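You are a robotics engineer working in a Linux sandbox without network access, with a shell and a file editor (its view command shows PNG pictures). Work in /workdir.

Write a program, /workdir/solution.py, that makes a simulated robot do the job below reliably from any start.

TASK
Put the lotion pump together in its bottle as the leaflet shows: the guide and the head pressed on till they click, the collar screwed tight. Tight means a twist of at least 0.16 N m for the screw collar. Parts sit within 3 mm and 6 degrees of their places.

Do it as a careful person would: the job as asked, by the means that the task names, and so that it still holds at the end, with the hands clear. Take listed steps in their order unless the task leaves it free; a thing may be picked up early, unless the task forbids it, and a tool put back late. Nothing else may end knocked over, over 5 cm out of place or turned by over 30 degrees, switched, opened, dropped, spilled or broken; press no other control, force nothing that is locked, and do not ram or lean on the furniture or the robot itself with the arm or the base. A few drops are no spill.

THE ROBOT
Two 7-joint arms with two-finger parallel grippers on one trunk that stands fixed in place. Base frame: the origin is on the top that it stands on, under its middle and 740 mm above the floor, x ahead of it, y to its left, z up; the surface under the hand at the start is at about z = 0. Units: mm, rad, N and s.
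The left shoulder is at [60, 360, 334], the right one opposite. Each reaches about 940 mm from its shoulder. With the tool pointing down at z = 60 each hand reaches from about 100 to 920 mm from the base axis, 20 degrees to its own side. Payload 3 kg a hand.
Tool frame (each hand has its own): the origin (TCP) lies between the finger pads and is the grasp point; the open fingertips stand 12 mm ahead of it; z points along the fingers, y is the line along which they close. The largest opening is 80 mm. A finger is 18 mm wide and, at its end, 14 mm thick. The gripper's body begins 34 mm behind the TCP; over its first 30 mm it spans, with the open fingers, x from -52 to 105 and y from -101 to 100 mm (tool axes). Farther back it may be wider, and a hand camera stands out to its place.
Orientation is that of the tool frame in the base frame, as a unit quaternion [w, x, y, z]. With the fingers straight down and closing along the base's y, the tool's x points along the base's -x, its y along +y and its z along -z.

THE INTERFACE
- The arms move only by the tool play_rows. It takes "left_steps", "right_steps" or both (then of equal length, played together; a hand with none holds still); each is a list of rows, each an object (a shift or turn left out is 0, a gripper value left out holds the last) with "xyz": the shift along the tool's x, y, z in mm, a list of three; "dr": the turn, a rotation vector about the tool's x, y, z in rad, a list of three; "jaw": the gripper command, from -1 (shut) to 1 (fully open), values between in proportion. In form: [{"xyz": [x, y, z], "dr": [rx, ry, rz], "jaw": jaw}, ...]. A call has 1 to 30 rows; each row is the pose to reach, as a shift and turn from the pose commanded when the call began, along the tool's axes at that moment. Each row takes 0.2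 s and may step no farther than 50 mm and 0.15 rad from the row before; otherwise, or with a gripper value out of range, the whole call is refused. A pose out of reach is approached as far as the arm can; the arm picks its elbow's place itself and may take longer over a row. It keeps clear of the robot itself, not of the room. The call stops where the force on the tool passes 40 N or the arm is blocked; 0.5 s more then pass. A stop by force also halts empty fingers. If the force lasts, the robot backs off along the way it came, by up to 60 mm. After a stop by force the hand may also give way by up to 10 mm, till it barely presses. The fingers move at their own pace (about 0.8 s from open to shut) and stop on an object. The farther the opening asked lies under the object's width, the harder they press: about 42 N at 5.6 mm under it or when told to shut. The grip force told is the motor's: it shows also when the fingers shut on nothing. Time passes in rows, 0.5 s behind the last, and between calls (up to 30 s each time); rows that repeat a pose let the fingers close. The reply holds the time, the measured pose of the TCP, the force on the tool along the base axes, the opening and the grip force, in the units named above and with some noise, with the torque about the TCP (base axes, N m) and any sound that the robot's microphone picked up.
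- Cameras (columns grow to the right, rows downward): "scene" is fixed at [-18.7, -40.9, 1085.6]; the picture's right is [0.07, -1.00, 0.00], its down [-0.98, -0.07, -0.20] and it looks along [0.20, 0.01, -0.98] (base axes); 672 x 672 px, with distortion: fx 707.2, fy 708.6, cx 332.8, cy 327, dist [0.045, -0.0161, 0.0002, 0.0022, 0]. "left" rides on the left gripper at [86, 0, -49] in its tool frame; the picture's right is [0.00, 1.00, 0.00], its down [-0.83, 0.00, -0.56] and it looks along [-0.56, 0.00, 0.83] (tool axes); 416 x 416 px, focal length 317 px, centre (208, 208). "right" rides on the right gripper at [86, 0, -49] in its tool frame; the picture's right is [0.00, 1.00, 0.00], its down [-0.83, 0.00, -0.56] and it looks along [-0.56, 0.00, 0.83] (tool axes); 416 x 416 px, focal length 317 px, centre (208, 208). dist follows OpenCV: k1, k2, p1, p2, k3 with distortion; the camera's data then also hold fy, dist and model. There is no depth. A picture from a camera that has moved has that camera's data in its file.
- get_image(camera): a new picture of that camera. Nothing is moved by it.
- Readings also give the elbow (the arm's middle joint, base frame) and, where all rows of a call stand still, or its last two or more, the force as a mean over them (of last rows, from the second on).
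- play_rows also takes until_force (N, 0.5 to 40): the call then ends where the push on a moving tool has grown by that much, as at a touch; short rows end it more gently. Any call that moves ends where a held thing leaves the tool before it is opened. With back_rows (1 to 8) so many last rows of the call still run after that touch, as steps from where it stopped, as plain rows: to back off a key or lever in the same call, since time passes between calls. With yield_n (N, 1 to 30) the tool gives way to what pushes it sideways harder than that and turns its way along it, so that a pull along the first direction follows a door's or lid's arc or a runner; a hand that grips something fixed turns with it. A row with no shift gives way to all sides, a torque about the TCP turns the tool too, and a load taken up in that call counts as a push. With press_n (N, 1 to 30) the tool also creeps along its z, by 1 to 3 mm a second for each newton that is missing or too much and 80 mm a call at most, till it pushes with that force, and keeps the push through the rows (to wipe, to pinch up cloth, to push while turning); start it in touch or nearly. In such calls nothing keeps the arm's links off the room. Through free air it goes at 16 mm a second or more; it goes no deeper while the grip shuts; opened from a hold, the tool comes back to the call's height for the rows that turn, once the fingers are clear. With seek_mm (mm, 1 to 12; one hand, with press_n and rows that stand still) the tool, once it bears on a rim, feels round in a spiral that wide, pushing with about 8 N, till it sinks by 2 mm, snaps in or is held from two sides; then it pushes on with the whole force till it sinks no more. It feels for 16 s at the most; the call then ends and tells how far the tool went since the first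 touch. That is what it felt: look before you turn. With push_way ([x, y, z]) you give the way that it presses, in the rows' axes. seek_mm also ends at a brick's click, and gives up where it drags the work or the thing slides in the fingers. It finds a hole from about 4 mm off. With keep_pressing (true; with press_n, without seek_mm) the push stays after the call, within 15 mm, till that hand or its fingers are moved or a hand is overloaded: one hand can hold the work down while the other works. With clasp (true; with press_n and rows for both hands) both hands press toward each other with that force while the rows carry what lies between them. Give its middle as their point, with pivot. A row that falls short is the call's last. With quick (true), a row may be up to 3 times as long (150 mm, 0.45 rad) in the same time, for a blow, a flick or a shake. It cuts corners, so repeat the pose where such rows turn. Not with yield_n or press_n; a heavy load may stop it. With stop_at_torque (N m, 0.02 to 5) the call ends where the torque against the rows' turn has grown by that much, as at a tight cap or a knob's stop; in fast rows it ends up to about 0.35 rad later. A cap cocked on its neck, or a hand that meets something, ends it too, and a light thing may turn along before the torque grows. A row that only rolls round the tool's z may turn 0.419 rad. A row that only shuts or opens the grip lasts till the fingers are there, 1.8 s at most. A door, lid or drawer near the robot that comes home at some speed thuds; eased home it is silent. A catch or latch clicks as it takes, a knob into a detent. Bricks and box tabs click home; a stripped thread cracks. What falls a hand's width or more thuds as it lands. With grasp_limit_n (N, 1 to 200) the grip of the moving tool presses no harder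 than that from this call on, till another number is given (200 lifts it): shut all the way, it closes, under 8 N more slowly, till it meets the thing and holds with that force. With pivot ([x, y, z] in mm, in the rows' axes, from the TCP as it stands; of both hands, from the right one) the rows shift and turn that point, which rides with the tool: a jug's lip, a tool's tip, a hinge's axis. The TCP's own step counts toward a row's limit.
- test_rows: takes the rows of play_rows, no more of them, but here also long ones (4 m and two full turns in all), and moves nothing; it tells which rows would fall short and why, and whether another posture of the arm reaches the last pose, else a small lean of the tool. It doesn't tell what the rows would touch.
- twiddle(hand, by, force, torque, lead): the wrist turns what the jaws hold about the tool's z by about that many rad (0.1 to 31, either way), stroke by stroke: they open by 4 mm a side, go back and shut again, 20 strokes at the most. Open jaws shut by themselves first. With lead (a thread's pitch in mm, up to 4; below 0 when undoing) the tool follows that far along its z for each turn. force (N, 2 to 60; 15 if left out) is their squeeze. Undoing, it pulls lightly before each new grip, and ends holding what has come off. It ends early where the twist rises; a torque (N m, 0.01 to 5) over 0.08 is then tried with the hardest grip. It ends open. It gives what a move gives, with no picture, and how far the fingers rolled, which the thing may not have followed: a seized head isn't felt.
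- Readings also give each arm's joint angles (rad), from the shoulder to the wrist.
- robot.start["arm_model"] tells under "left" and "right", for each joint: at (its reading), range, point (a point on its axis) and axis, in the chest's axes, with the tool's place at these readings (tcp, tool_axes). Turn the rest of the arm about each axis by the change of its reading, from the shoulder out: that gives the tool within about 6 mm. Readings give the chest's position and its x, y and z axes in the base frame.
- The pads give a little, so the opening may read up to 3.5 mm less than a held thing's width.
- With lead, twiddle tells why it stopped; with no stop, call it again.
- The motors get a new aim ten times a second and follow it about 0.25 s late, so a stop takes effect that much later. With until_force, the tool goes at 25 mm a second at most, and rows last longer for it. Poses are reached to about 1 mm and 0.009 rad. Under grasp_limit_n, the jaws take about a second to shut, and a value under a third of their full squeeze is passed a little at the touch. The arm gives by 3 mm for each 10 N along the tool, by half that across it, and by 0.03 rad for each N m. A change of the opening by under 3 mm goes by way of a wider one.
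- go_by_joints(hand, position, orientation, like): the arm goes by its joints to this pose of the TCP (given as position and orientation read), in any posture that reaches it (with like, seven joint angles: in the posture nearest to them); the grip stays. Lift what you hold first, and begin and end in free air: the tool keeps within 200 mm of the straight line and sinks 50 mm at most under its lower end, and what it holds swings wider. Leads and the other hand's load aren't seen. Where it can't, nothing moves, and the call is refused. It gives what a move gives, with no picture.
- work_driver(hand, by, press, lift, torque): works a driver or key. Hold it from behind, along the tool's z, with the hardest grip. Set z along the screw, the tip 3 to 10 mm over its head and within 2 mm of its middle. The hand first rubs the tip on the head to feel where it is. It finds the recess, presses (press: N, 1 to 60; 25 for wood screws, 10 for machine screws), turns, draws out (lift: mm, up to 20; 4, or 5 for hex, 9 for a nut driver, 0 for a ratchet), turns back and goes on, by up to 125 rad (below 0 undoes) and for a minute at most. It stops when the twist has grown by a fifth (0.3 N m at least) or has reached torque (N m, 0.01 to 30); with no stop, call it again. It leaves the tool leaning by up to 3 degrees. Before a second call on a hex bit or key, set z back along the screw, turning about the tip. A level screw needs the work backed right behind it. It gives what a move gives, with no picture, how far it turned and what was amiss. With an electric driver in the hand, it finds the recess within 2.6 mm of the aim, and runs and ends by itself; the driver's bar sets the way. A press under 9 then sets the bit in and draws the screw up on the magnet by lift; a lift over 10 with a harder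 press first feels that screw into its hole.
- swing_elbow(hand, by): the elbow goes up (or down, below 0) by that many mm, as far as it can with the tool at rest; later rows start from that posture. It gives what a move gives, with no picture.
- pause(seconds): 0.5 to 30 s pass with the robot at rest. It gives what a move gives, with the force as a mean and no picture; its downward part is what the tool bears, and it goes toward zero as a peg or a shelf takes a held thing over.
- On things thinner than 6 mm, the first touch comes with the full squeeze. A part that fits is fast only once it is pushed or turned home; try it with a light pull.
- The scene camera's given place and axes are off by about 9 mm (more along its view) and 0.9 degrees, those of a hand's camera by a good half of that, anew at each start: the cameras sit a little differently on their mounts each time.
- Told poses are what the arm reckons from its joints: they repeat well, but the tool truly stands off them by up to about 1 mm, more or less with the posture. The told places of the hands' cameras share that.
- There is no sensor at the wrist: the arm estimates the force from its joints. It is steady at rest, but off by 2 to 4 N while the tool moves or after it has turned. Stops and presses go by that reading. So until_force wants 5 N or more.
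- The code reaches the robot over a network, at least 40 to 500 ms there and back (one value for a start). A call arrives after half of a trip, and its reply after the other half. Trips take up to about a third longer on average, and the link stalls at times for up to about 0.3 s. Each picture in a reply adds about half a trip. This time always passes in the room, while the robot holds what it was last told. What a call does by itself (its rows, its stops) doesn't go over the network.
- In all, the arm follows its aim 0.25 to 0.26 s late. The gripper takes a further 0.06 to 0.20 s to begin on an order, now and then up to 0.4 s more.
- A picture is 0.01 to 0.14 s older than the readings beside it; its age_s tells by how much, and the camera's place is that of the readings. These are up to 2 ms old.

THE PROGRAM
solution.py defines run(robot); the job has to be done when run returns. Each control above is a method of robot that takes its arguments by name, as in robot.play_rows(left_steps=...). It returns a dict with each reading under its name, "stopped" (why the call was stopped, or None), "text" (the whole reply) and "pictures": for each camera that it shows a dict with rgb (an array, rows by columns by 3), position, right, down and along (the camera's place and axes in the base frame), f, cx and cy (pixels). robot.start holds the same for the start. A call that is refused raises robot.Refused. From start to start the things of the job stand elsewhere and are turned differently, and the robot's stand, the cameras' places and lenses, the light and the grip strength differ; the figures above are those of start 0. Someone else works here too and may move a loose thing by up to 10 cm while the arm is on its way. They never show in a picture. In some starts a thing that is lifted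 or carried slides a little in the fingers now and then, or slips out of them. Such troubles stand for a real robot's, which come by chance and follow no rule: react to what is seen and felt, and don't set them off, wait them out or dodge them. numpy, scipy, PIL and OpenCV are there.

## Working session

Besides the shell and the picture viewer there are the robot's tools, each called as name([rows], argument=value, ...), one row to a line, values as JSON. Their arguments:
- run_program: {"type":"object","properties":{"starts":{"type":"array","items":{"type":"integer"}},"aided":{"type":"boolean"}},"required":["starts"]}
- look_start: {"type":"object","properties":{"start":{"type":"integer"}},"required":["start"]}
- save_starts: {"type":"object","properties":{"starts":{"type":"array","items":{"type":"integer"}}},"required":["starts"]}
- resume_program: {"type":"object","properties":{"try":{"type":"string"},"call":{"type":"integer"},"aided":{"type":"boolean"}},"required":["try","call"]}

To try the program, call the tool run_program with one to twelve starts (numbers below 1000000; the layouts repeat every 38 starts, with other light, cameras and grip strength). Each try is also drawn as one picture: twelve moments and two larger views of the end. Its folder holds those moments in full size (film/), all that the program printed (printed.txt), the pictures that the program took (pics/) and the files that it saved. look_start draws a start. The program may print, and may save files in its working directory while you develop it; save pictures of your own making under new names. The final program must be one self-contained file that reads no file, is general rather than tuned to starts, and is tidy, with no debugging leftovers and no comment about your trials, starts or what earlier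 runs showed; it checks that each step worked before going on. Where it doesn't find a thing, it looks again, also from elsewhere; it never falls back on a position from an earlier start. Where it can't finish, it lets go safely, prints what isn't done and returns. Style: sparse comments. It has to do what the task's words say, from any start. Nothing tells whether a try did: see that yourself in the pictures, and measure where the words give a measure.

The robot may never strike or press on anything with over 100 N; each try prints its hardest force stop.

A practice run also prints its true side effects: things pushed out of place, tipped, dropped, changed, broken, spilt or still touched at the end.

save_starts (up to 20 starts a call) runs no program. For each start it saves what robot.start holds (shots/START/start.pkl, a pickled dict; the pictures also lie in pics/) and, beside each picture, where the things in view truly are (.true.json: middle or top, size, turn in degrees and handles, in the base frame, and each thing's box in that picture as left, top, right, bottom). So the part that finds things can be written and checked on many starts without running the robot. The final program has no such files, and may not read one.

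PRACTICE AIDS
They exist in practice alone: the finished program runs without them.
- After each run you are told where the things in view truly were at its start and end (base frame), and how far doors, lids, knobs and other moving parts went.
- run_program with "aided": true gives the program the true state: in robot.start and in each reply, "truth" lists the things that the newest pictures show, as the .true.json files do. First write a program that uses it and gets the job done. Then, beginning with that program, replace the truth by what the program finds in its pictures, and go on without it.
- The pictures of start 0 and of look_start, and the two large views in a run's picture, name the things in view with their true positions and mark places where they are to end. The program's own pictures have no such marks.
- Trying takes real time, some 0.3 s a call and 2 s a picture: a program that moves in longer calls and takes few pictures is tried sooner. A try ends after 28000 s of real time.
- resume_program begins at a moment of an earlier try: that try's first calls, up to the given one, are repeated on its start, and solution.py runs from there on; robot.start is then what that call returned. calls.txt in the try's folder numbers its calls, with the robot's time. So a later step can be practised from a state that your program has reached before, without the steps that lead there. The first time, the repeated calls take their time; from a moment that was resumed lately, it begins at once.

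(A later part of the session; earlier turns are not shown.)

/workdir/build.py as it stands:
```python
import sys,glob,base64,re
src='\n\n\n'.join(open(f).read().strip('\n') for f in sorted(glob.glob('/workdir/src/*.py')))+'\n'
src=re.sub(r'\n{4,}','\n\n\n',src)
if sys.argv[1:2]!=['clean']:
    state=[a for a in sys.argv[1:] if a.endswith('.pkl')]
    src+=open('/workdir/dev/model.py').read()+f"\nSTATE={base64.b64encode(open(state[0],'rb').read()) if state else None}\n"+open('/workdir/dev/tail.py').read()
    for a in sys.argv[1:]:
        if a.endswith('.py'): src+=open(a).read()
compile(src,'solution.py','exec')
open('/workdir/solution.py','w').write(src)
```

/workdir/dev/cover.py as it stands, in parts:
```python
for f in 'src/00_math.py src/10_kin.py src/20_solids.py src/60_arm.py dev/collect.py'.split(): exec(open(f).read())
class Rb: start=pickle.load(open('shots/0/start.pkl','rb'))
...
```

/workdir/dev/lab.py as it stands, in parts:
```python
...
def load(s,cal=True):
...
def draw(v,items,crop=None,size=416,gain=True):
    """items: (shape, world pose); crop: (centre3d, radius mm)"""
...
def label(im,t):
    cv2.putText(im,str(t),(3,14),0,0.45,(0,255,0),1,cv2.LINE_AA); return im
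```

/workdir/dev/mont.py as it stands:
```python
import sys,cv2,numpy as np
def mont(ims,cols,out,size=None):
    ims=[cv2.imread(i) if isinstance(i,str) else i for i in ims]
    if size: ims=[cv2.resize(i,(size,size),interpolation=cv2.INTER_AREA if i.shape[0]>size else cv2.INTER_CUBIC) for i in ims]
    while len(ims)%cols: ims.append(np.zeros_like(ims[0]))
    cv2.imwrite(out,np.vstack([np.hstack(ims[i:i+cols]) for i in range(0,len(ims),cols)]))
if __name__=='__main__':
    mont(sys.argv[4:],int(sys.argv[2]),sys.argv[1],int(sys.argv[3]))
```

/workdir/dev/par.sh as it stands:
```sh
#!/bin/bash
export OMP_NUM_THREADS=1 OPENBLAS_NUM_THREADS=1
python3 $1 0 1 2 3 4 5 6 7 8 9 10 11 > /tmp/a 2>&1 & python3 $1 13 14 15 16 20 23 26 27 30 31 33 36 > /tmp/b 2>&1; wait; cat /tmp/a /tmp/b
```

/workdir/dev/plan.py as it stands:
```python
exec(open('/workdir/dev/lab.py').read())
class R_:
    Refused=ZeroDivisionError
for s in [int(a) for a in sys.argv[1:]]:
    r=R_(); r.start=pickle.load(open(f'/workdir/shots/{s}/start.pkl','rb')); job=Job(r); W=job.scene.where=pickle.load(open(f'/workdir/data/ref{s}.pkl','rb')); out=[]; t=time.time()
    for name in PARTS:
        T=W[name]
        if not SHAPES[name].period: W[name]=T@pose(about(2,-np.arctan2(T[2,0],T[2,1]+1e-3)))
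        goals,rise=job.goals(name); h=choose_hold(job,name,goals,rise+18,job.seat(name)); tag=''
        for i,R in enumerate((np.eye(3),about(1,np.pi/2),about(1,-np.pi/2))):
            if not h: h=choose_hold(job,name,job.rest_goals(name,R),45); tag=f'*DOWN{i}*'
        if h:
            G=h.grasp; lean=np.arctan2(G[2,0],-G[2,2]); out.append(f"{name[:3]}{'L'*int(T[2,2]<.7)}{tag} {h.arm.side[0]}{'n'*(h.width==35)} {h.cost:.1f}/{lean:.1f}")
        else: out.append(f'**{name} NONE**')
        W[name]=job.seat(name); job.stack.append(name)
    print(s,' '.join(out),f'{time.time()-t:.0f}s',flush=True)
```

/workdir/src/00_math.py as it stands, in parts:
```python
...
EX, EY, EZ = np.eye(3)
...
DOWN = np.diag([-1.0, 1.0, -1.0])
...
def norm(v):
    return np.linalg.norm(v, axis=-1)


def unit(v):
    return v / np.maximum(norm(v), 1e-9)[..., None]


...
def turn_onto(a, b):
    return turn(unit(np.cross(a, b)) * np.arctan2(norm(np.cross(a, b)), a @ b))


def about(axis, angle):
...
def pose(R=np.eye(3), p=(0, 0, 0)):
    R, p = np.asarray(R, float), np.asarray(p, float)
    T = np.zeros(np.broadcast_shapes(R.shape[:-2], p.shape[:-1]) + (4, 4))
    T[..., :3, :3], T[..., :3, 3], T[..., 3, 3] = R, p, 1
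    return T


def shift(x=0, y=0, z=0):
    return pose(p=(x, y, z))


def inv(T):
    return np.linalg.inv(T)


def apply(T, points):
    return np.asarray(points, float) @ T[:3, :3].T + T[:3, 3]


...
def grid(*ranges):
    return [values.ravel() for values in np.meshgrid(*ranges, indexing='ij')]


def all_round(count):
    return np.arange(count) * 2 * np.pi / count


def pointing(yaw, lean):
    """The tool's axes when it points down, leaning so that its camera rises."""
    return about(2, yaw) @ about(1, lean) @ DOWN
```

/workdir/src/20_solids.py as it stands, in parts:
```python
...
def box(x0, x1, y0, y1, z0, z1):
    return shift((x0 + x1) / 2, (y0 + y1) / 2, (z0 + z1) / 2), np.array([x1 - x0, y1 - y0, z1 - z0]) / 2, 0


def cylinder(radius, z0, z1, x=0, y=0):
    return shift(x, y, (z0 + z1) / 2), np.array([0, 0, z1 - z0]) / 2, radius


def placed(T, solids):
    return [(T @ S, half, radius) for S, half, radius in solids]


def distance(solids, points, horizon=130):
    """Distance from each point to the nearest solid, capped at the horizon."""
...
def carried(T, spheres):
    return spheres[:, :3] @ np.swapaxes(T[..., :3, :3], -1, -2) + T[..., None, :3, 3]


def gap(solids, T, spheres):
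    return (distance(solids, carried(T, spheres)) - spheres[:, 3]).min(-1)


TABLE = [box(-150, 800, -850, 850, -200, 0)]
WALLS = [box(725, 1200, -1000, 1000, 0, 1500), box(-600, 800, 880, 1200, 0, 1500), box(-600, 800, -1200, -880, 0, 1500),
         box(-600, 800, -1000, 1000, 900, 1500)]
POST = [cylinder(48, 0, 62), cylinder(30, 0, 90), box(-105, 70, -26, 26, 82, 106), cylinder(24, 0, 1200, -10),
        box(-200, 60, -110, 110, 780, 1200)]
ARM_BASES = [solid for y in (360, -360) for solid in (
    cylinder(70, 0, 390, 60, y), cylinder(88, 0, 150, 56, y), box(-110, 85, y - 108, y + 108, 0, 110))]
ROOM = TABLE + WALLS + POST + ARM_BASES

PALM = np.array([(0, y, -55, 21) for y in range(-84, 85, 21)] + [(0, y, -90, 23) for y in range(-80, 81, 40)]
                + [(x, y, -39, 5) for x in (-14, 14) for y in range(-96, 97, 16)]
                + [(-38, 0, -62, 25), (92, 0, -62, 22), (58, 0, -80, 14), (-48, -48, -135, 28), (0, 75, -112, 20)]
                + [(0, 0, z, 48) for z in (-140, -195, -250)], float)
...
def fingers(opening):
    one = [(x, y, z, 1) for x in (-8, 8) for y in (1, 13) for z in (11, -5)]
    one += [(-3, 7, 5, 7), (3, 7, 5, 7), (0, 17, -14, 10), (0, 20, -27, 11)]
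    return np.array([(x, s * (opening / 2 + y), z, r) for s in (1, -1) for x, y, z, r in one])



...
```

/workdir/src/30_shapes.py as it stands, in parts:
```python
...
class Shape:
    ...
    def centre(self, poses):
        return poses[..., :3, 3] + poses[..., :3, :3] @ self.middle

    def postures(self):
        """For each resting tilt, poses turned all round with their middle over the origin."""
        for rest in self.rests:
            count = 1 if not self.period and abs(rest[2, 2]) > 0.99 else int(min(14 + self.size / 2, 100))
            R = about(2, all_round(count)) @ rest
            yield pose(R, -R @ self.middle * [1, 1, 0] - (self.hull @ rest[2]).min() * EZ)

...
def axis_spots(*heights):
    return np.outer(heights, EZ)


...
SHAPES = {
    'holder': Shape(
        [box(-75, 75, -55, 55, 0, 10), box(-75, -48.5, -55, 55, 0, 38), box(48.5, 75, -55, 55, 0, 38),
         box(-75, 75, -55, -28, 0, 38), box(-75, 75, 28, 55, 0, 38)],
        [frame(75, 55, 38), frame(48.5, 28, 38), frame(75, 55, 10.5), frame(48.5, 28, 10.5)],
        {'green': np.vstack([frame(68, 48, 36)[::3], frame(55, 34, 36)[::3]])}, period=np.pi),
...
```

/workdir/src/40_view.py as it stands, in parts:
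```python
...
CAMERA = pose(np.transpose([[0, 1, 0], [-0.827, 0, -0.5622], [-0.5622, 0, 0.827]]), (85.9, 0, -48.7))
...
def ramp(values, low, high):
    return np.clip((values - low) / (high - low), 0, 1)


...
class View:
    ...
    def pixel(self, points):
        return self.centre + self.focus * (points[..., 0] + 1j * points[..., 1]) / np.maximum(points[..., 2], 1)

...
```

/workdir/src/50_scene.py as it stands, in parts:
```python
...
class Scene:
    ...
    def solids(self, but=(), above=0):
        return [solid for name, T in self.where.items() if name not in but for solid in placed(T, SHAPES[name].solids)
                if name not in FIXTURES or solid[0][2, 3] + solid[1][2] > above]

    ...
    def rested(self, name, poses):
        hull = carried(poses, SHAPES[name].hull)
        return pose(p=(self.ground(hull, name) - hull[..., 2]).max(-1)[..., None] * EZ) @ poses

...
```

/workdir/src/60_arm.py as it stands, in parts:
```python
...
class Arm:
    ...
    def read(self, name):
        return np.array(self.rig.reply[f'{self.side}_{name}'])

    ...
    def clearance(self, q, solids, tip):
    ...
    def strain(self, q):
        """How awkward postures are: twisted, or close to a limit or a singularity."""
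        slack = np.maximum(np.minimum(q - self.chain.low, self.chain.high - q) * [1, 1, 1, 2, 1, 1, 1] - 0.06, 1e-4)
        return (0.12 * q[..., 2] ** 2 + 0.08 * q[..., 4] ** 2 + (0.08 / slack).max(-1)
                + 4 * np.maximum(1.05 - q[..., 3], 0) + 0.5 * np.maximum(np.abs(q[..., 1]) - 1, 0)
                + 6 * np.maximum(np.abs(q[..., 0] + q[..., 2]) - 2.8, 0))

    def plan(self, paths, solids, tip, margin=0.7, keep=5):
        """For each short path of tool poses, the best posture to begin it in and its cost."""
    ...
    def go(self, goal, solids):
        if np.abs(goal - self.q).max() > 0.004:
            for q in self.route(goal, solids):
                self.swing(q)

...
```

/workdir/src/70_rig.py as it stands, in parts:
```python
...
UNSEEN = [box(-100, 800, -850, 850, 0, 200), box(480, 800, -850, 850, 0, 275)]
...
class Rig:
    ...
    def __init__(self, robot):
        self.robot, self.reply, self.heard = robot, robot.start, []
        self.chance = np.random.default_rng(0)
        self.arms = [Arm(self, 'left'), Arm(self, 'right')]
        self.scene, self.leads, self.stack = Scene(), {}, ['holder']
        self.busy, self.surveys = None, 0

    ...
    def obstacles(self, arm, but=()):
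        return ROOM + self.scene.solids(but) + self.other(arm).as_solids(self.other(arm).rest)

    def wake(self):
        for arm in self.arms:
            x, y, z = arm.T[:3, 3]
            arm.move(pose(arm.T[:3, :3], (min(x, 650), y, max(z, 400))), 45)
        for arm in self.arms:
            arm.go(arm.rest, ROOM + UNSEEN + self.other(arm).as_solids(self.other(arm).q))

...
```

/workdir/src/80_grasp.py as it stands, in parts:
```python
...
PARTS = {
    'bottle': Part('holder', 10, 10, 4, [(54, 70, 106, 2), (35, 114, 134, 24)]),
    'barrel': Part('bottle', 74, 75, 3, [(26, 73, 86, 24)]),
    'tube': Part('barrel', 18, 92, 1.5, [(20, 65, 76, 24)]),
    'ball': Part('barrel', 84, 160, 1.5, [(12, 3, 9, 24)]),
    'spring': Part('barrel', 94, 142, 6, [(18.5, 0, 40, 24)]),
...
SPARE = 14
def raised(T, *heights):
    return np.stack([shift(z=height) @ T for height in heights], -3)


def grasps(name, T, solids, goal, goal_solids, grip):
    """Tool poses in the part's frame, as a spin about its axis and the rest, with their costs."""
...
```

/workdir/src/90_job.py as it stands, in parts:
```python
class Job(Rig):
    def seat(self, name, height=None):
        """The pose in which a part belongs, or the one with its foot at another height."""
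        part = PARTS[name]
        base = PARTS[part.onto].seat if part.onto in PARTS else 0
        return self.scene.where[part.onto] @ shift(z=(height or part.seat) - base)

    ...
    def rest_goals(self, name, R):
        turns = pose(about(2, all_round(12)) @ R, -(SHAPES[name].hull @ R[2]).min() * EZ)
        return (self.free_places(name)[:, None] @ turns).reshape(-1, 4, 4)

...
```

```bash
cd /workdir && python3 - <<'EOF'
import re
p='src/20_solids.py'; s=open(p).read()
s=s.replace("ROOM = TABLE + WALLS + POST + ARM_BASES","KEEP_OFF = [cylinder(55, 0, 66), cylinder(105, 0, 160, 59, 356), cylinder(105, 0, 160, 59, -356),\n            cylinder(86, 0, 390, 60, 360), cylinder(86, 0, 390, 60, -360)]\nROOM = TABLE + WALLS + POST + ARM_BASES + KEEP_OFF")
open(p,'w').write(s)
EOF
cat > dev/why.py <<'EOF'
exec(open('/workdir/dev/lab.py').read())
class R_:
    Refused=ZeroDivisionError
for a in sys.argv[1:]:
    s,target=a.split(':')
    r=R_(); r.start=pickle.load(open(f'/workdir/shots/{s}/start.pkl','rb')); job=Job(r); W=job.scene.where=pickle.load(open(f'/workdir/data/ref{s}.pkl','rb'))
    for name in PARTS:
        if name==target: break
        W[name]=job.seat(name); job.stack.append(name)
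    T=W[name]
    if not SHAPES[name].period: T=W[name]=T@pose(about(2,-np.arctan2(T[2,0],T[2,1]+1e-3)))
    print('=====',s,name,T[:3,3],T[:3,2],'holder',W['holder'][:3,3], {n:round(float(distance(placed(X,SHAPES[n].solids),apply(T,SHAPES[name].hull)).min()),1) for n,X in W.items() if n!=name and distance(placed(X,SHAPES[n].solids),apply(T,SHAPES[name].hull)).min()<60})
    goals,rise=job.goals(name); solids=ROOM+job.scene.solids([name]); below=TABLE+job.scene.solids(set(SHAPES)-set(job.stack))
    for grip in PARTS[name].grips:
        spins,G,costs=grasps(name,T,solids,goals[0],below,grip)
        print(grip,'grasps',len(G),'table only',len(grasps(name,T,TABLE,goals[0],below,grip)[0]))
        if not len(G): continue
        tools=T@spins@G; tip=fingers(grip[0]+SPARE)
        if len(G)<8:
            for t in tools: print('   ',t[:3,3],t[:3,2],t[:3,0])
        paths=np.stack([tools@shift(z=-60),tools@shift(z=-25),tools,shift(z=12)@tools,shift(z=12)@tools@shift(z=-40)],1)
        for arm in job.arms:
            ob=job.obstacles(arm,[name])
            q,i=arm.chain.postures(tools); ok=arm.strain(q)<4; cl=arm.clearance(q,ob,tip)>0.7
            print('  ',arm.side,'ik',len(set(i)),'unstrained',len(set(i[ok])),'clear',len(set(i[ok&cl])),'path',[int((arm.plan(paths[:,:k],ob,tip)[1]<9).sum()) for k in range(1,6)],
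                  'bring',int((arm.plan(raised((goals@np.unique(G,axis=0)[:,None]).reshape(-1,4,4),rise+18,rise/2,0),ob,tip,keep=3)[1]<9).sum()))
EOF
python3 dev/why.py 5:ball 5:collar 6:spring 7:guide 13:bottle 13:head 23:barrel 26:guide 36:spring 16:spring 30:tube; dev/par.sh dev/plan.py
```

```text
===== 5 ball [442.18 -34.24  -3.  ] [0. 0. 1.] holder [199.19 192.81   0.  ] {'leaflet': 0.3, 'small board': 30.5}
(12, 3, 9, 24) grasps 0 table only 0
===== 5 collar [ 47.86 175.07   0.  ] [0. 0. 1.] holder [199.19 192.81   0.  ] {'holder': 54.5}
(42.8, 0, 21, 24) grasps 11 table only 192
   left ik 11 unstrained 11 clear 4 path [1, 1, 1, 0, 0] bring 67
   right ik 11 unstrained 11 clear 5 path [0, 0, 0, 0, 0] bring 99
===== 6 spring [ 117.   -243.55    0.  ] [0. 0. 1.] holder [ 223.26 -111.87    0.  ] {}
(18.5, 0, 40, 24) grasps 1 table only 264
    [ 117.94 -237.62   34.  ] [-0.08 -0.53 -0.85] [ 0.13  0.84 -0.53]
   left ik 1 unstrained 1 clear 1 path [1, 0, 0, 0, 0] bring 18
   right ik 1 unstrained 1 clear 0 path [0, 0, 0, 0, 0] bring 18
===== 7 guide [90.49 65.34  0.  ] [0. 0. 1.] holder [215.48  31.71   0.  ] {'holder': 58.2}
(26, 8, 18, 24) grasps 2 table only 216
    [97.34 69.46 19.  ] [-0.16 -0.1  -0.98] [ 0.84  0.51 -0.19]
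    [88.49 65.3  20.  ] [-0.19 -0.   -0.98] [-0.98 -0.02  0.19]
   left ik 2 unstrained 2 clear 2 path [2, 0, 0, 0, 0] bring 46
   right ik 2 unstrained 2 clear 0 path [2, 0, 0, 0, 0] bring 45
===== 13 bottle [195.86 193.53  31.02] [-0.98  0.22 -0.04] holder [330.   -31.04   0.  ] {'large board': 1.5}
(54, 70, 106, 2) grasps 0 table only 0
(35, 114, 134, 24) grasps 0 table only 37
===== 13 head [ 140.87 -155.4    24.68] [ 0.   -0.01 -1.  ] holder [330.   -31.04   0.  ] {'small board': 38.3}
(32, 15, 22, 24) grasps 0 table only 0
===== 23 barrel [317.15  53.88  14.17] [ 0.23 -0.97  0.05] holder [223.37 -48.23   0.  ] {'holder': 20.6, 'bottle': 48.1, 'large board': 17.9}
(26, 73, 86, 24) grasps 0 table only 30
===== 26 guide [ 152.11 -117.63   14.14] [-1.    0.04 -0.01] holder [153.4   32.15   0.  ] {'holder': 58.8, 'small board': 14.0}
(26, 8, 18, 24) grasps 6 table only 20
    [ 134.   -119.04   21.76] [ 0.09  0.26 -0.96] [ 1.   -0.05  0.07]
    [ 139.97 -119.78   23.73] [ 0.44  0.22 -0.87] [ 0.9  -0.14  0.42]
    [ 139.97 -119.78   23.73] [ 0.6   0.19 -0.78] [ 0.8  -0.18  0.58]
    [ 138.97 -119.74   23.72] [ 0.74  0.15 -0.65] [ 0.67 -0.21  0.71]
    [ 139.97 -119.78   23.73] [ 0.44  0.22 -0.87] [-0.9   0.14 -0.42]
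    [ 134.   -119.04   21.76] [ 0.09  0.26 -0.96] [-1.    0.05 -0.07]
   left ik 6 unstrained 6 clear 0 path [0, 0, 0, 0, 0] bring 57
   right ik 6 unstrained 6 clear 5 path [0, 0, 0, 0, 0] bring 63
===== 36 spring [ 181.3  -408.42    2.7 ] [-0.93 -0.33  0.13] holder [ 259.97 -119.79    0.  ] {'small board': 0.8}
(18.5, 0, 40, 24) grasps 0 table only 10
===== 16 spring [ 354.78 -111.1     9.37] [-0.05  1.   -0.02] holder [263.33  -0.11   0.  ] {'holder': 24.5, 'bottle': 58.1, 'small board': 5.0}
(18.5, 0, 40, 24) grasps 0 table only 8
===== 30 tube [384.99 247.87  13.68] [-0.81 -0.58 -0.06] holder [315.36  57.75   0.  ] {'large board': 0.2}
(20, 65, 76, 24) grasps 2 table only 4
    [320.29 201.96  17.18] [ 0.1   0.07 -0.99] [0.81 0.57 0.13]
    [320.29 201.96  17.18] [ 0.1   0.07 -0.99] [-0.81 -0.57 -0.13]
   left ik 2 unstrained 2 clear 2 path [0, 0, 0, 0, 0] bring 19
   right ik 2 unstrained 2 clear 2 path [0, 0, 0, 0, 0] bring 15
0 bot rn 0.6/0.4 bar r 0.9/0.4 tub r 1.4/0.2 bal r 1.6/0.4 spr l 0.8/0.6 plu l 0.7/0.6 gui r 0.9/0.4 col l 1.0/0.8 hea l 1.1/0.4 24s
1 botL ln 1.6/1.3 bar l 0.9/0.6 tub r 1.4/0.2 bal l 2.0/0.6 spr l 0.6/0.4 plu l 0.6/0.4 gui l 0.9/0.2 col r 0.9/0.8 hea l 1.1/0.4 18s
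2 bot ln 0.6/0.4 bar r 1.1/0.6 tub l 1.2/0.2 bal r 1.9/0.6 spr l 0.8/0.4 plu l 0.7/0.4 guiL r 2.6/1.3 col r 1.7/0.4 hea l 1.1/0.4 20s
3 bot rn 0.7/0.4 bar r 0.9/0.4 tub r 1.3/0.2 bal r 1.7/0.6 spr r 1.2/0.4 plu l 0.7/0.4 gui r 1.0/0.2 col l 1.0/0.8 hea r 1.1/0.4 22s
4 bot ln 0.8/0.6 bar r 1.0/0.4 tub l 1.3/0.2 bal l 1.7/0.4 spr l 1.6/0.9 plu l 0.7/0.6 gui r 2.4/0.6 col l 1.0/0.8 hea l 1.2/0.4 15s
5 bot ln 1.0/0.8 bar l 1.3/0.9 tub r 1.6/0.2 **ball NONE** spr r 0.6/0.4 plu r 0.6/0.4 gui r 1.3/0.8 **collar NONE** hea r 1.0/0.4 19s
6 botL ln 2.6/1.1 bar l 0.8/0.4 tub r 1.5/0.4 bal r 1.8/0.4 **spring NONE** plu l 0.7/0.4 guiL l 1.6/0.9 col l 1.0/0.8 hea r 1.7/0.9 14s
7 bot rn 0.7/0.4 bar r 0.9/0.4 tub l 1.6/0.4 bal r 1.6/0.4 spr r 0.7/0.2 plu r 0.6/0.4 **guide NONE** col r 1.0/0.8 hea l 1.2/0.4 22s
8 bot rn 0.7/0.4 bar r 0.9/0.2 tub l 1.4/0.2 bal r 1.6/0.4 sprL l 1.7/1.3 plu r 0.7/0.4 gui l 1.1/0.2 col l 1.0/0.8 hea l 1.3/0.4 19s
9 botL rn 1.9/1.5 bar r 0.9/0.4 tub l 1.4/0.2 bal l 1.7/0.4 spr l 0.7/0.4 plu r 0.6/0.4 gui l 1.0/0.2 col r 1.1/0.8 hea l 1.1/0.2 18s
10 bot rn 0.6/0.4 bar l 0.9/0.4 tub r 1.4/0.2 bal r 1.7/0.6 spr l 0.8/0.4 plu l 0.7/0.4 guiL l 2.8/-1.5 col l 1.0/0.8 hea r 1.1/0.4 22s
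11 bot ln 0.6/0.4 bar r 0.9/0.4 tub r 1.4/0.2 bal r 1.7/0.6 spr r 0.7/0.4 plu l 0.6/0.4 gui r 1.0/0.2 col l 0.9/0.8 hea l 1.1/0.4 24s
13 **bottle NONE** bar l 1.0/0.4 tub r 1.5/0.4 bal l 1.7/0.4 spr l 0.9/0.8 plu r 0.7/0.4 gui r 1.1/0.6 col l 0.9/0.8 **head NONE** 20s
14 bot ln 0.7/0.6 bar r 1.2/0.8 **tube NONE** bal r 1.6/0.4 spr l 0.7/0.4 **plunger NONE** gui r 1.1/0.6 col r 1.1/0.6 hea l 1.1/0.4 15s
15 bot ln 0.7/0.6 bar l 0.8/0.4 tub l 1.3/0.2 bal l 1.7/0.4 spr r 0.8/0.8 plu l 0.7/0.4 gui l 1.0/0.2 col l 1.0/0.8 hea r 1.1/0.4 21s
16 bot rn 0.6/0.4 bar r 0.9/0.4 tub r 1.3/0.2 bal r 1.7/0.6 sprL*DOWN1* r 2.2/-1.5 plu l 1.0/0.2 gui l 1.1/0.4 col l 1.0/0.8 hea r 1.2/0.4 18s
20 bot rn 0.6/0.4 bar r 0.9/0.6 tub r 1.3/0.2 bal l 1.8/0.4 spr r 0.7/0.6 plu r 0.8/0.8 guiL l 2.6/-1.5 col r 1.4/0.6 hea l 1.1/0.4 20s
23 bot ln 0.6/0.4 **barrel NONE** tub l 1.6/0.6 bal l 1.7/0.4 spr l 0.6/0.4 plu l 0.6/0.4 gui l 1.4/0.4 col l 1.0/0.8 hea l 1.1/0.2 24s
26 bot rn 0.8/0.4 bar l 1.0/0.4 tub r 1.4/0.2 bal r 1.6/0.4 spr r 0.6/0.4 plu r 0.7/0.4 **guide NONE** col r 0.9/0.8 hea r 1.1/0.4 21s
27 botL ln 2.0/0.9 bar r 0.9/0.4 tub l 2.1/0.9 bal r 1.7/0.4 spr l 0.7/0.4 plu l 0.7/0.4 gui l 1.1/0.2 col l 1.0/0.8 hea r 2.3/0.8 15s
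30 botL ln 1.9/-0.8 bar r 0.8/0.4 tubL*DOWN0* r 1.7/1.5 bal l 1.7/0.4 spr r 0.6/0.4 plu r 0.6/0.4 gui l 1.2/0.4 col l 1.0/0.8 hea l 1.1/0.4 21s
31 botL ln 1.4/1.1 bar l 1.1/0.6 tub r 1.3/0.2 bal r 1.6/0.4 spr r 0.6/0.4 pluL r 3.2/1.5 gui r 0.9/0.2 col r 2.3/-0.6 hea l 1.3/0.4 14s
33 bot ln 0.6/0.4 bar l 0.8/0.4 tub l 1.4/0.2 bal r 1.7/0.4 spr l 0.6/0.4 plu l 1.3/0.9 gui l 1.1/0.0 col r 0.9/0.8 hea r 1.2/0.4 21s
36 bot rn 0.7/0.4 barL r 1.6/1.1 tub r 1.5/0.4 bal l 1.6/0.4 **spring NONE** plu l 0.6/0.4 gui r 1.1/0.4 col l 0.9/0.8 hea l 1.3/0.4 19s
```

```bash
cd /workdir && cat > dev/top.py <<'EOF'
exec(open('/workdir/dev/lab.py').read())
ims=[]
for a in sys.argv[1:]:
    s,name=a.split(':'); arms,views,truth=load(int(s)); W=pickle.load(open(f'data/ref{s}.pkl','rb')); c=SHAPES[name].centre(W[name])
    def sc(v):
        p=apply(inv(v.T),c); px=v.pixel(p)
        return (abs(px-v.centre+30j)<170)*(p[2]>0)*(unit(v.T[:3,3]-c)[2]+1-abs(p[2]-300)/600)
    v=max(views,key=sc)
    ims.append(label(draw(v,[(SHAPES[name],W[name])],(c,130),400),a))
mont(ims,4,'view/top.png')
EOF
python3 dev/top.py 5:ball 5:collar 6:spring 7:guide 13:bottle 23:barrel 26:guide 36:spring 16:spring 30:tube 14:tube 14:plunger
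```

```text
(no output)
```

View /workdir/view/top.png

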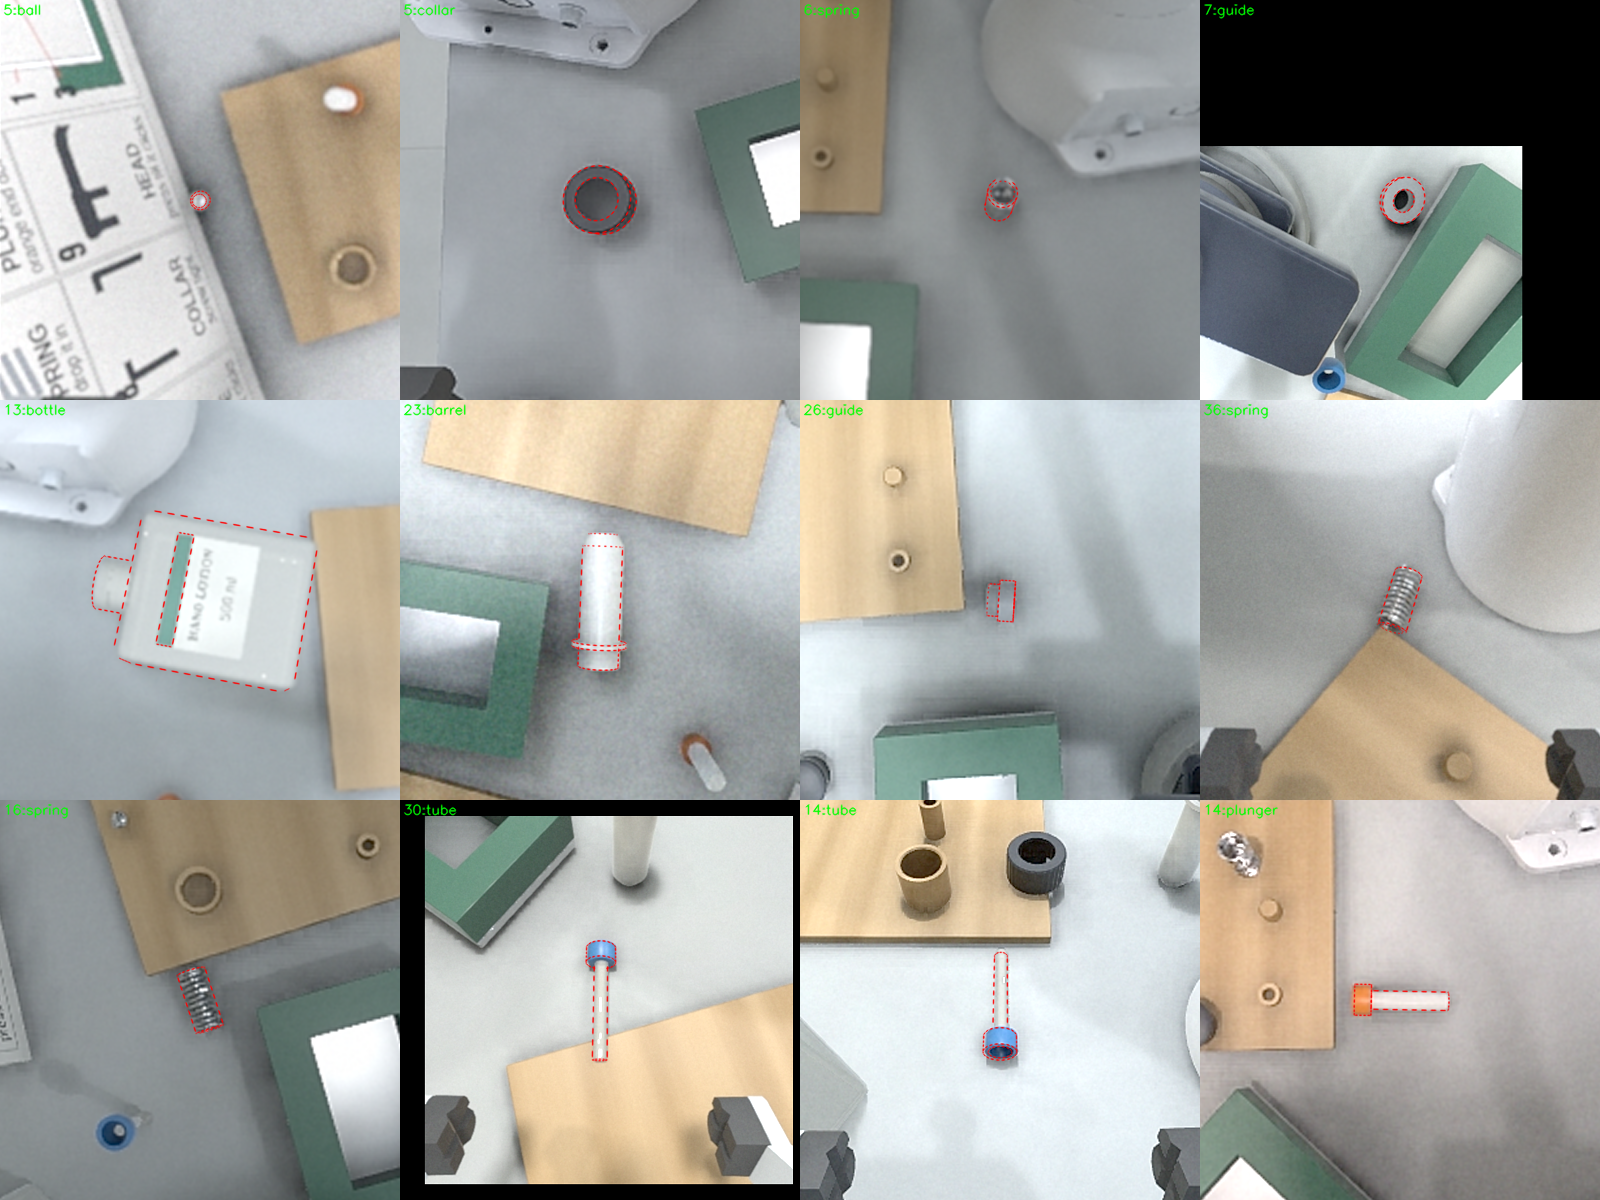

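```bash
cd /workdir && cat > src/80_grasp.py <<'EOF'
# Choosing a hold. A part goes onto another; its foot ends at `seat` and is let go at `release` above the table.
# `slack` is how far short of that it may stop. A grip is a width, its span along the axis and its number of sides.

Part = namedtuple('Part', 'onto seat release slack grips')
PARTS = {
    'bottle': Part('holder', 10, 10, 4, [(54, 50, 106, 2), (35, 114, 134, 24)]),
    'barrel': Part('bottle', 74, 75, 3, [(26, 73, 86, 24), (26, 20, 68, 24)]),
    'tube': Part('barrel', 18, 92, 1.5, [(20, 65, 76, 24), (9, 25, 64, 24)]),
    'ball': Part('barrel', 84, 160, 1.5, [(12, 3, 9, 24)]),
    'spring': Part('barrel', 94, 142, 6, [(18.5, 0, 40, 24)]),
    'plunger': Part('barrel', 134, 137, 4, [(12, 28, 62, 24), (20, 1, 12, 24)]),
    'guide': Part('plunger', 152, 152, 5.5, [(26, 8, 18, 24)]),
    'collar': Part('guide', 128, 137, 4, [(42.8, 0, 21, 24)]),
    'head': Part('plunger', 184, 184, 8, [(32, 15, 22, 24), (26, 0, 15, 24)]),
}
Hold = namedtuple('Hold', 'cost arm posture grasp way width ends')
SPARE = 11


def raised(T, *heights):
    return np.stack([shift(z=height) @ T for height in heights], -3)


def attitude(T):
    """The cost of a tool's slant: best is a little lean with the camera up."""
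    lean = np.arctan2(T[..., 2, 0], -T[..., 2, 2])
    return 0.25 * np.abs(lean - 0.3) + 0.15 * (lean < 0)


def grasps(name, T, solids, goal, goal_solids, grip, fineness):
    """Tool poses in the part's frame (a spin about its axis and the rest), the ways back from them, and their costs."""
    width, low, high, sides = grip
    lean, height, aside = grid(all_round(32) - np.pi, np.linspace(low - 10, high + 10, 31), np.arange(-4, 11, 2))
    G = pose(pointing(0, lean), np.c_[np.where(lean < 0, -aside, aside), 0 * aside, height])
    x, _, z = carried(inv(G), axis_spots(*np.arange(low + 0.25, high, 0.5))).T
    touch = 0.5 * ramp(np.maximum(np.abs(x), np.abs(z - 2)), 9.5, 7).sum(0)
    costs = 5 / (touch + 0.01) + attitude(goal @ G) + 0.03 * np.abs(aside) + 0.002 * (high - height)
    own = SHAPES[name].solids
    jaws, palm = np.vstack([fingers(width + 1), fingers(width + SPARE)]), PALM + [0, 0, 0, 2]
    hand = np.vstack([jaws, palm])
    fine = touch >= 3.5
    fine[fine] = (gap(own[:3], G[fine], hand) > 0) & (gap(goal_solids, goal @ G[fine], hand) > 0.9)
    yaw, k = grid(all_round(sides * fineness if sides > 2 else 2), np.nonzero(fine)[0])
    spins, G, lean, costs = pose(about(2, yaw)), G[k], lean[k], costs[k]
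    for obstacles, spheres in ((TABLE, hand[::5]), (solids + placed(T, own[3:]), jaws), (solids, palm)):
        room = (distance(obstacles, carried(T @ spins @ G, spheres), 60) - spheres[:, 3]).min(-1)
        costs = costs + 0.4 * ramp(room, 6, 1) * (obstacles is not TABLE)
        spins, G, lean, yaw, costs = (v[room > 0.9] for v in (spins, G, lean, yaw, costs))
    order = np.argsort(costs)
    best = order[np.unique(np.c_[lean, yaw][order], True, axis=0)[1]]
    spins, G, costs = spins[best], G[best], costs[best]
    slants = np.linspace(-1.2, 1.2, 7)
    ways = about(1, slants) @ -EZ
    paths = (T @ spins @ G)[:, None, None] @ pose(p=ways[:, None] * [[10], [22], [35], [50]])
    room = np.minimum(gap(solids, paths, hand), 4 * gap(placed(T, own), paths, hand[len(jaws) // 2:]))
    costs = (costs + attitude(T @ spins @ G))[:, None] + 0.3 * np.abs(slants) + ramp(room[..., -1], 18, 6)
    costs[(room < [0.9, 1, 2, 6]).any(-1)] = np.inf
    fine = costs.min(1) < np.inf
    return spins[fine], G[fine], ways[costs.argmin(1)][fine], costs.min(1)[fine]


def misfit(name, ends, seat):
    """The cost of a part's turn about its axis: the bottle must suit the pocket, the nozzle had best run along it."""
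    if seat is None:
        heights = carried(ends, SHAPES[name].corners)[..., 2]
        return np.where(heights.min(-1) < -1, np.inf, heights.mean(-1) / 5)
    askew = np.abs(ends[..., :3, 0] @ seat[:3, 0]) < 0.999
    return np.where(askew, {'bottle': np.inf, 'head': 1.5}.get(name, 0), 0)


def choose_hold(rig, name, goals, rise, seat=None, fineness=1):
    """The cheapest way for either arm to take the part so that it can also bring it to one of the goals."""
    T, solids, holds = rig.scene.where[name], ROOM + rig.scene.solids([name]), []
    below = TABLE + rig.scene.solids(set(SHAPES) - set(rig.stack))
    for grip in PARTS[name].grips:
        spins, G, ways, costs = grasps(name, T, solids, goals[0], TABLE if seat is None else below, grip, fineness)
        tools, tip = T @ spins @ G, fingers(grip[0] + SPARE)
        for failed in rig.failed:
            costs += 3 * ramp(norm(tools[:, :3, 3] - failed[:3, 3]) / 100 + norm(tools[:, :3, 1:3] - failed[:3, 1:3]).sum(-1), 1.2, 0)
        paths = np.stack([shift(z=lift) @ tools @ pose(p=back * ways) for lift, back in ((0, 50), (0, 22), (0, 0), (8, 0), (8, 40))], 1)
        for arm in rig.arms:
            obstacles = rig.obstacles(arm, [name])
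            postures, taking = arm.plan(paths, obstacles, tip, keep=2 + 3 * fineness)
            fine = np.nonzero(taking < np.inf)[0]
            if not len(fine):
                continue
            kinds, kind = np.unique(G[fine], return_inverse=True, axis=0)
            bringing = arm.plan(raised((goals @ kinds[:, None]).reshape(-1, 4, 4), rise, rise / 2, 0), obstacles, tip, keep=3)[1]
            ends = goals @ inv(spins[fine])[:, None]
            total = (costs + taking)[fine] + (bringing.reshape(len(kinds), -1)[kind] + misfit(name, ends, seat)).min(1)
            k = fine[total.argmin()]
            holds.append(Hold(total.min(), arm, postures[k], spins[k] @ G[k], ways[k], grip[0], ends[total.argmin()]))
    best = min((hold for hold in holds if hold.cost < np.inf), key=lambda hold: hold.cost, default=None)
    return choose_hold(rig, name, goals, rise, seat, 3) if best is None and fineness == 1 else best


def squeezed(held):
    """A part's pose in the hand once the pads have centred it."""
    axis, foot = held[:3, 2], held[:3, 3]
    level = unit(axis * [1, 0, 1])
    return pose(turn_onto(axis, level) @ held[:3, :3], (foot - axis * (foot @ axis)) * [1, 0, 1] + level * (foot @ axis))
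EOF
sed -i 's/self.busy, self.surveys = None, 0/self.busy, self.surveys, self.failed = None, 0, []/' src/70_rig.py
cat > dev/plan.py <<'EOF'
exec(open('/workdir/dev/lab.py').read())
class R_:
    Refused=ZeroDivisionError
def anyhold(job,name,direct=True):
    h=None; tag=''
    if direct:
        goals,rise=job.goals(name); h=choose_hold(job,name,goals,rise+18,job.seat(name))
    for i,R in enumerate((np.eye(3),about(1,np.pi/2),about(1,-np.pi/2))):
        if not h: h=choose_hold(job,name,job.rest_goals(name,R),45); tag=f'*DOWN{i}*'
    return h,tag
for a in sys.argv[1:]:
    s,*only=a.split(':')
    r=R_(); r.start=pickle.load(open(f'/workdir/shots/{s}/start.pkl','rb')); job=Job(r); W=job.scene.where=pickle.load(open(f'/workdir/data/ref{s}.pkl','rb')); out=[]; t=time.time()
    for name in PARTS:
        T=W[name]=job.scene.rested(name,W[name])
        if not SHAPES[name].period: W[name]=T@pose(about(2,-np.arctan2(T[2,0],T[2,1]+1e-3)))
    W0=dict(W)
    for name in PARTS:
        T=W[name]
        if not only or name in only:
            h,tag=anyhold(job,name)
            if not h:
                st=job.stack; job.scene.where,job.stack=W0,['holder']; h,tag=anyhold(job,name,False); tag+='EARLY'; job.scene.where,job.stack=W,st
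            if h:
                G=h.grasp; lean=np.arctan2(G[2,0],-G[2,2])
                if only or tag or h.cost>2 or T[2,2]<.7: out.append(f"{name[:3]}{'L'*int(T[2,2]<.7)}{tag} {h.arm.side[0]}{h.width} {h.cost:.1f}/{lean:.1f}/{h.way[0]:.1f}")
            else: out.append(f'**{name} NONE**')
        W[name]=job.seat(name); job.stack.append(name)
    print(s,' '.join(out),f'{time.time()-t:.0f}s',flush=True)
EOF
dev/par.sh dev/plan.py
```

```text
0  20s
1 botL l35 1.7/-1.4/0.0 bal l12 2.3/0.6/0.4 19s
2 guiL r26 2.4/1.4/0.0 17s
3  22s
4 gui r26 2.4/0.6/0.0 18s
5 **ball NONE** col l42.8 2.2/0.8/0.4 18s
6 botL l35 2.6/-1.4/0.0 spr l18.5 3.4/-0.6/-0.4 guiL r26 1.7/1.4/0.0 13s
7 gui l26 3.5/0.2/0.0 24s
8 sprL l18.5 1.7/1.4/0.0 19s
9 botL*DOWN0* l35 20.5/-1.6/0.4 19s
10 guiL*DOWN1* l26 3.8/-1.6/0.0 21s
11  23s
13 **bottle NONE** heaL*DOWN1* l26 12.7/-2.4/0.0 19s
14 tubL r20 4.3/-1.4/0.0 pluL l12 2.9/1.6/-0.4 15s
15  20s
16 sprL*DOWN1* r18.5 3.1/-1.6/0.0 19s
20 guiL r26 3.7/-1.2/0.4 col l42.8 3.0/0.4/0.0 20s
23 barL*DOWN1* l26 5.2/-1.6/0.0 22s
26 guiL r26 4.5/1.4/-0.4 22s
27 botL l35 1.8/1.0/0.0 tub l20 2.3/1.0/0.4 hea r26 2.3/0.8/0.0 16s
30 botL l35 1.7/-0.8/0.0 tubL*DOWN0* r9 11.7/1.4/0.0 22s
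31 botL l35 1.6/-1.2/0.0 pluL l12 2.1/1.8/0.0 col r42.8 2.3/-0.4/0.0 19s
33  18s
36 barL l26 1.7/-1.2/0.0 **spring NONE** 18s
```

```bash
cd /workdir && cat > dev/probe3.py <<'EOF'

def run(robot):
    job=Job(robot); job.wake(); L,R=job.arms
    R.grip(30); out=[]
    Rl=pointing(np.pi/2,0.6)
    look=about(2,np.pi/2)@about(1,np.pi/2)@DOWN
    for name,R0 in (('side',None),):
        cam=np.transpose([[-1,0,0],[0,0,-1],[0,-1,0]])
        T=pose(cam,[420,260,400])@inv(CAMERA)
        cands=np.array([pose(cam@about(2,a),[420,260,400])@inv(CAMERA) for a in all_round(4)])
        q,c=L.plan(cands[:,None],ROOM+UNSEEN,L.tip); print(c); L.go(q[c.argmin()],ROOM+UNSEEN)
    for yaw in (0,np.pi/2,np.pi,-np.pi/2):
        q,c=R.plan([[pose(pointing(yaw,0),[420,-100,320])]],ROOM+UNSEEN,R.tip); print(c)
        if c[0]<9:
            R.go(q[0],ROOM+UNSEEN+[box(0,900,120,900,0,900)]); v=job.look(L); out.append((v.rgb,v.T,R.T,R.q))
    pickle.dump(out,open('hand.pkl','wb'))
EOF
python3 build.py dev/probe3.py
```

```text
(no output)
```

run_program(starts=[0], aided=true)

```text
start 0: the program ran to its end; ended at 24 s after 14 calls; force stops 0; side effects: none; picture: runs/031_start0/film.png
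truly, at the start (base frame, mm): bottle holder middle [309.0, -31.0, 19.0], turned -40.0 degrees; oblong lotion bottle middle [301.0, 110.0, 76.0], turned -169.0 degrees; pump barrel middle [182.0, 214.0, 52.0], turned 93.0 degrees; dip tube middle [311.0, 345.0, 38.0], turned 99.0 degrees; steel valve ball middle [136.0, 48.0, 6.0], turned 30.0 degrees; pump spring middle [207.0, -281.0, 29.0], turned 167.0 degrees; pump plunger middle [151.0, -223.0, 31.0], turned -21.0 degrees; stem guide middle [388.0, -299.0, 18.0], turned 179.0 degrees; screw collar middle [528.0, 164.0, 11.0], turned -147.0 degrees; pump head middle [312.0, -235.0, 21.0], turned -34.0 degrees; lotion pump leaflet middle [552.0, -275.0, 133.0], turned -85.0 degrees; small pump parts board middle [295.0, -220.0, 11.0], turned -90.0 degrees
truly, at the end (base frame, mm): bottle holder middle [309.0, -31.0, 19.0], turned -40.0 degrees; oblong lotion bottle middle [301.0, 110.0, 76.0], turned -169.0 degrees; pump barrel middle [182.0, 214.0, 52.0], turned 93.0 degrees; dip tube middle [311.0, 345.0, 38.0], turned 99.0 degrees; steel valve ball middle [136.0, 48.0, 6.0], turned 30.0 degrees; pump spring middle [207.0, -281.0, 29.0], turned 167.0 degrees; pump plunger middle [151.0, -223.0, 31.0], turned -21.0 degrees; stem guide middle [388.0, -299.0, 18.0], turned 179.0 degrees; screw collar middle [528.0, 164.0, 11.0], turned -147.0 degrees; pump head middle [312.0, -235.0, 21.0], turned -34.0 degrees; lotion pump leaflet middle [552.0, -275.0, 133.0], turned -85.0 degrees; small pump parts board middle [295.0, -220.0, 11.0], turned -90.0 degrees; large pump parts board middle [291.0, 193.0, 20.0], turned -88.0 degrees
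[inf 0.4 0.3 1.4]
[0.2]
[0.3]
[0.3]
[0.8]
```

```bash
cd /workdir && cat > dev/handov.py <<'EOF'
exec(open('/workdir/dev/lab.py').read())
M=pickle.load(open('runs/028_start0/views.pkl','rb'))[1][0]
ims=[]
for rgb,C,T,q in pickle.load(open('runs/031_start0/hand.pkl','rb')):
    C=C@inv(CAMERA)@M; k=2.6
    im=cv2.resize(rgb[...,::-1],None,fx=k,fy=k,interpolation=cv2.INTER_CUBIC)
    for s in np.vstack([PALM,fingers(30)]):
        p=apply(inv(C)@T,s[:3]); u=(208+317*p[:2]/p[2])*k
        cv2.circle(im,tuple(u.round().astype(int).tolist()),int(317*k*s[3]/p[2]),(0,0,255),1,cv2.LINE_AA)
    ims.append(im[140:940,140:940])
mont(ims,2,'view/hand.png')
EOF
python3 dev/handov.py
```

```text
(no output)
```

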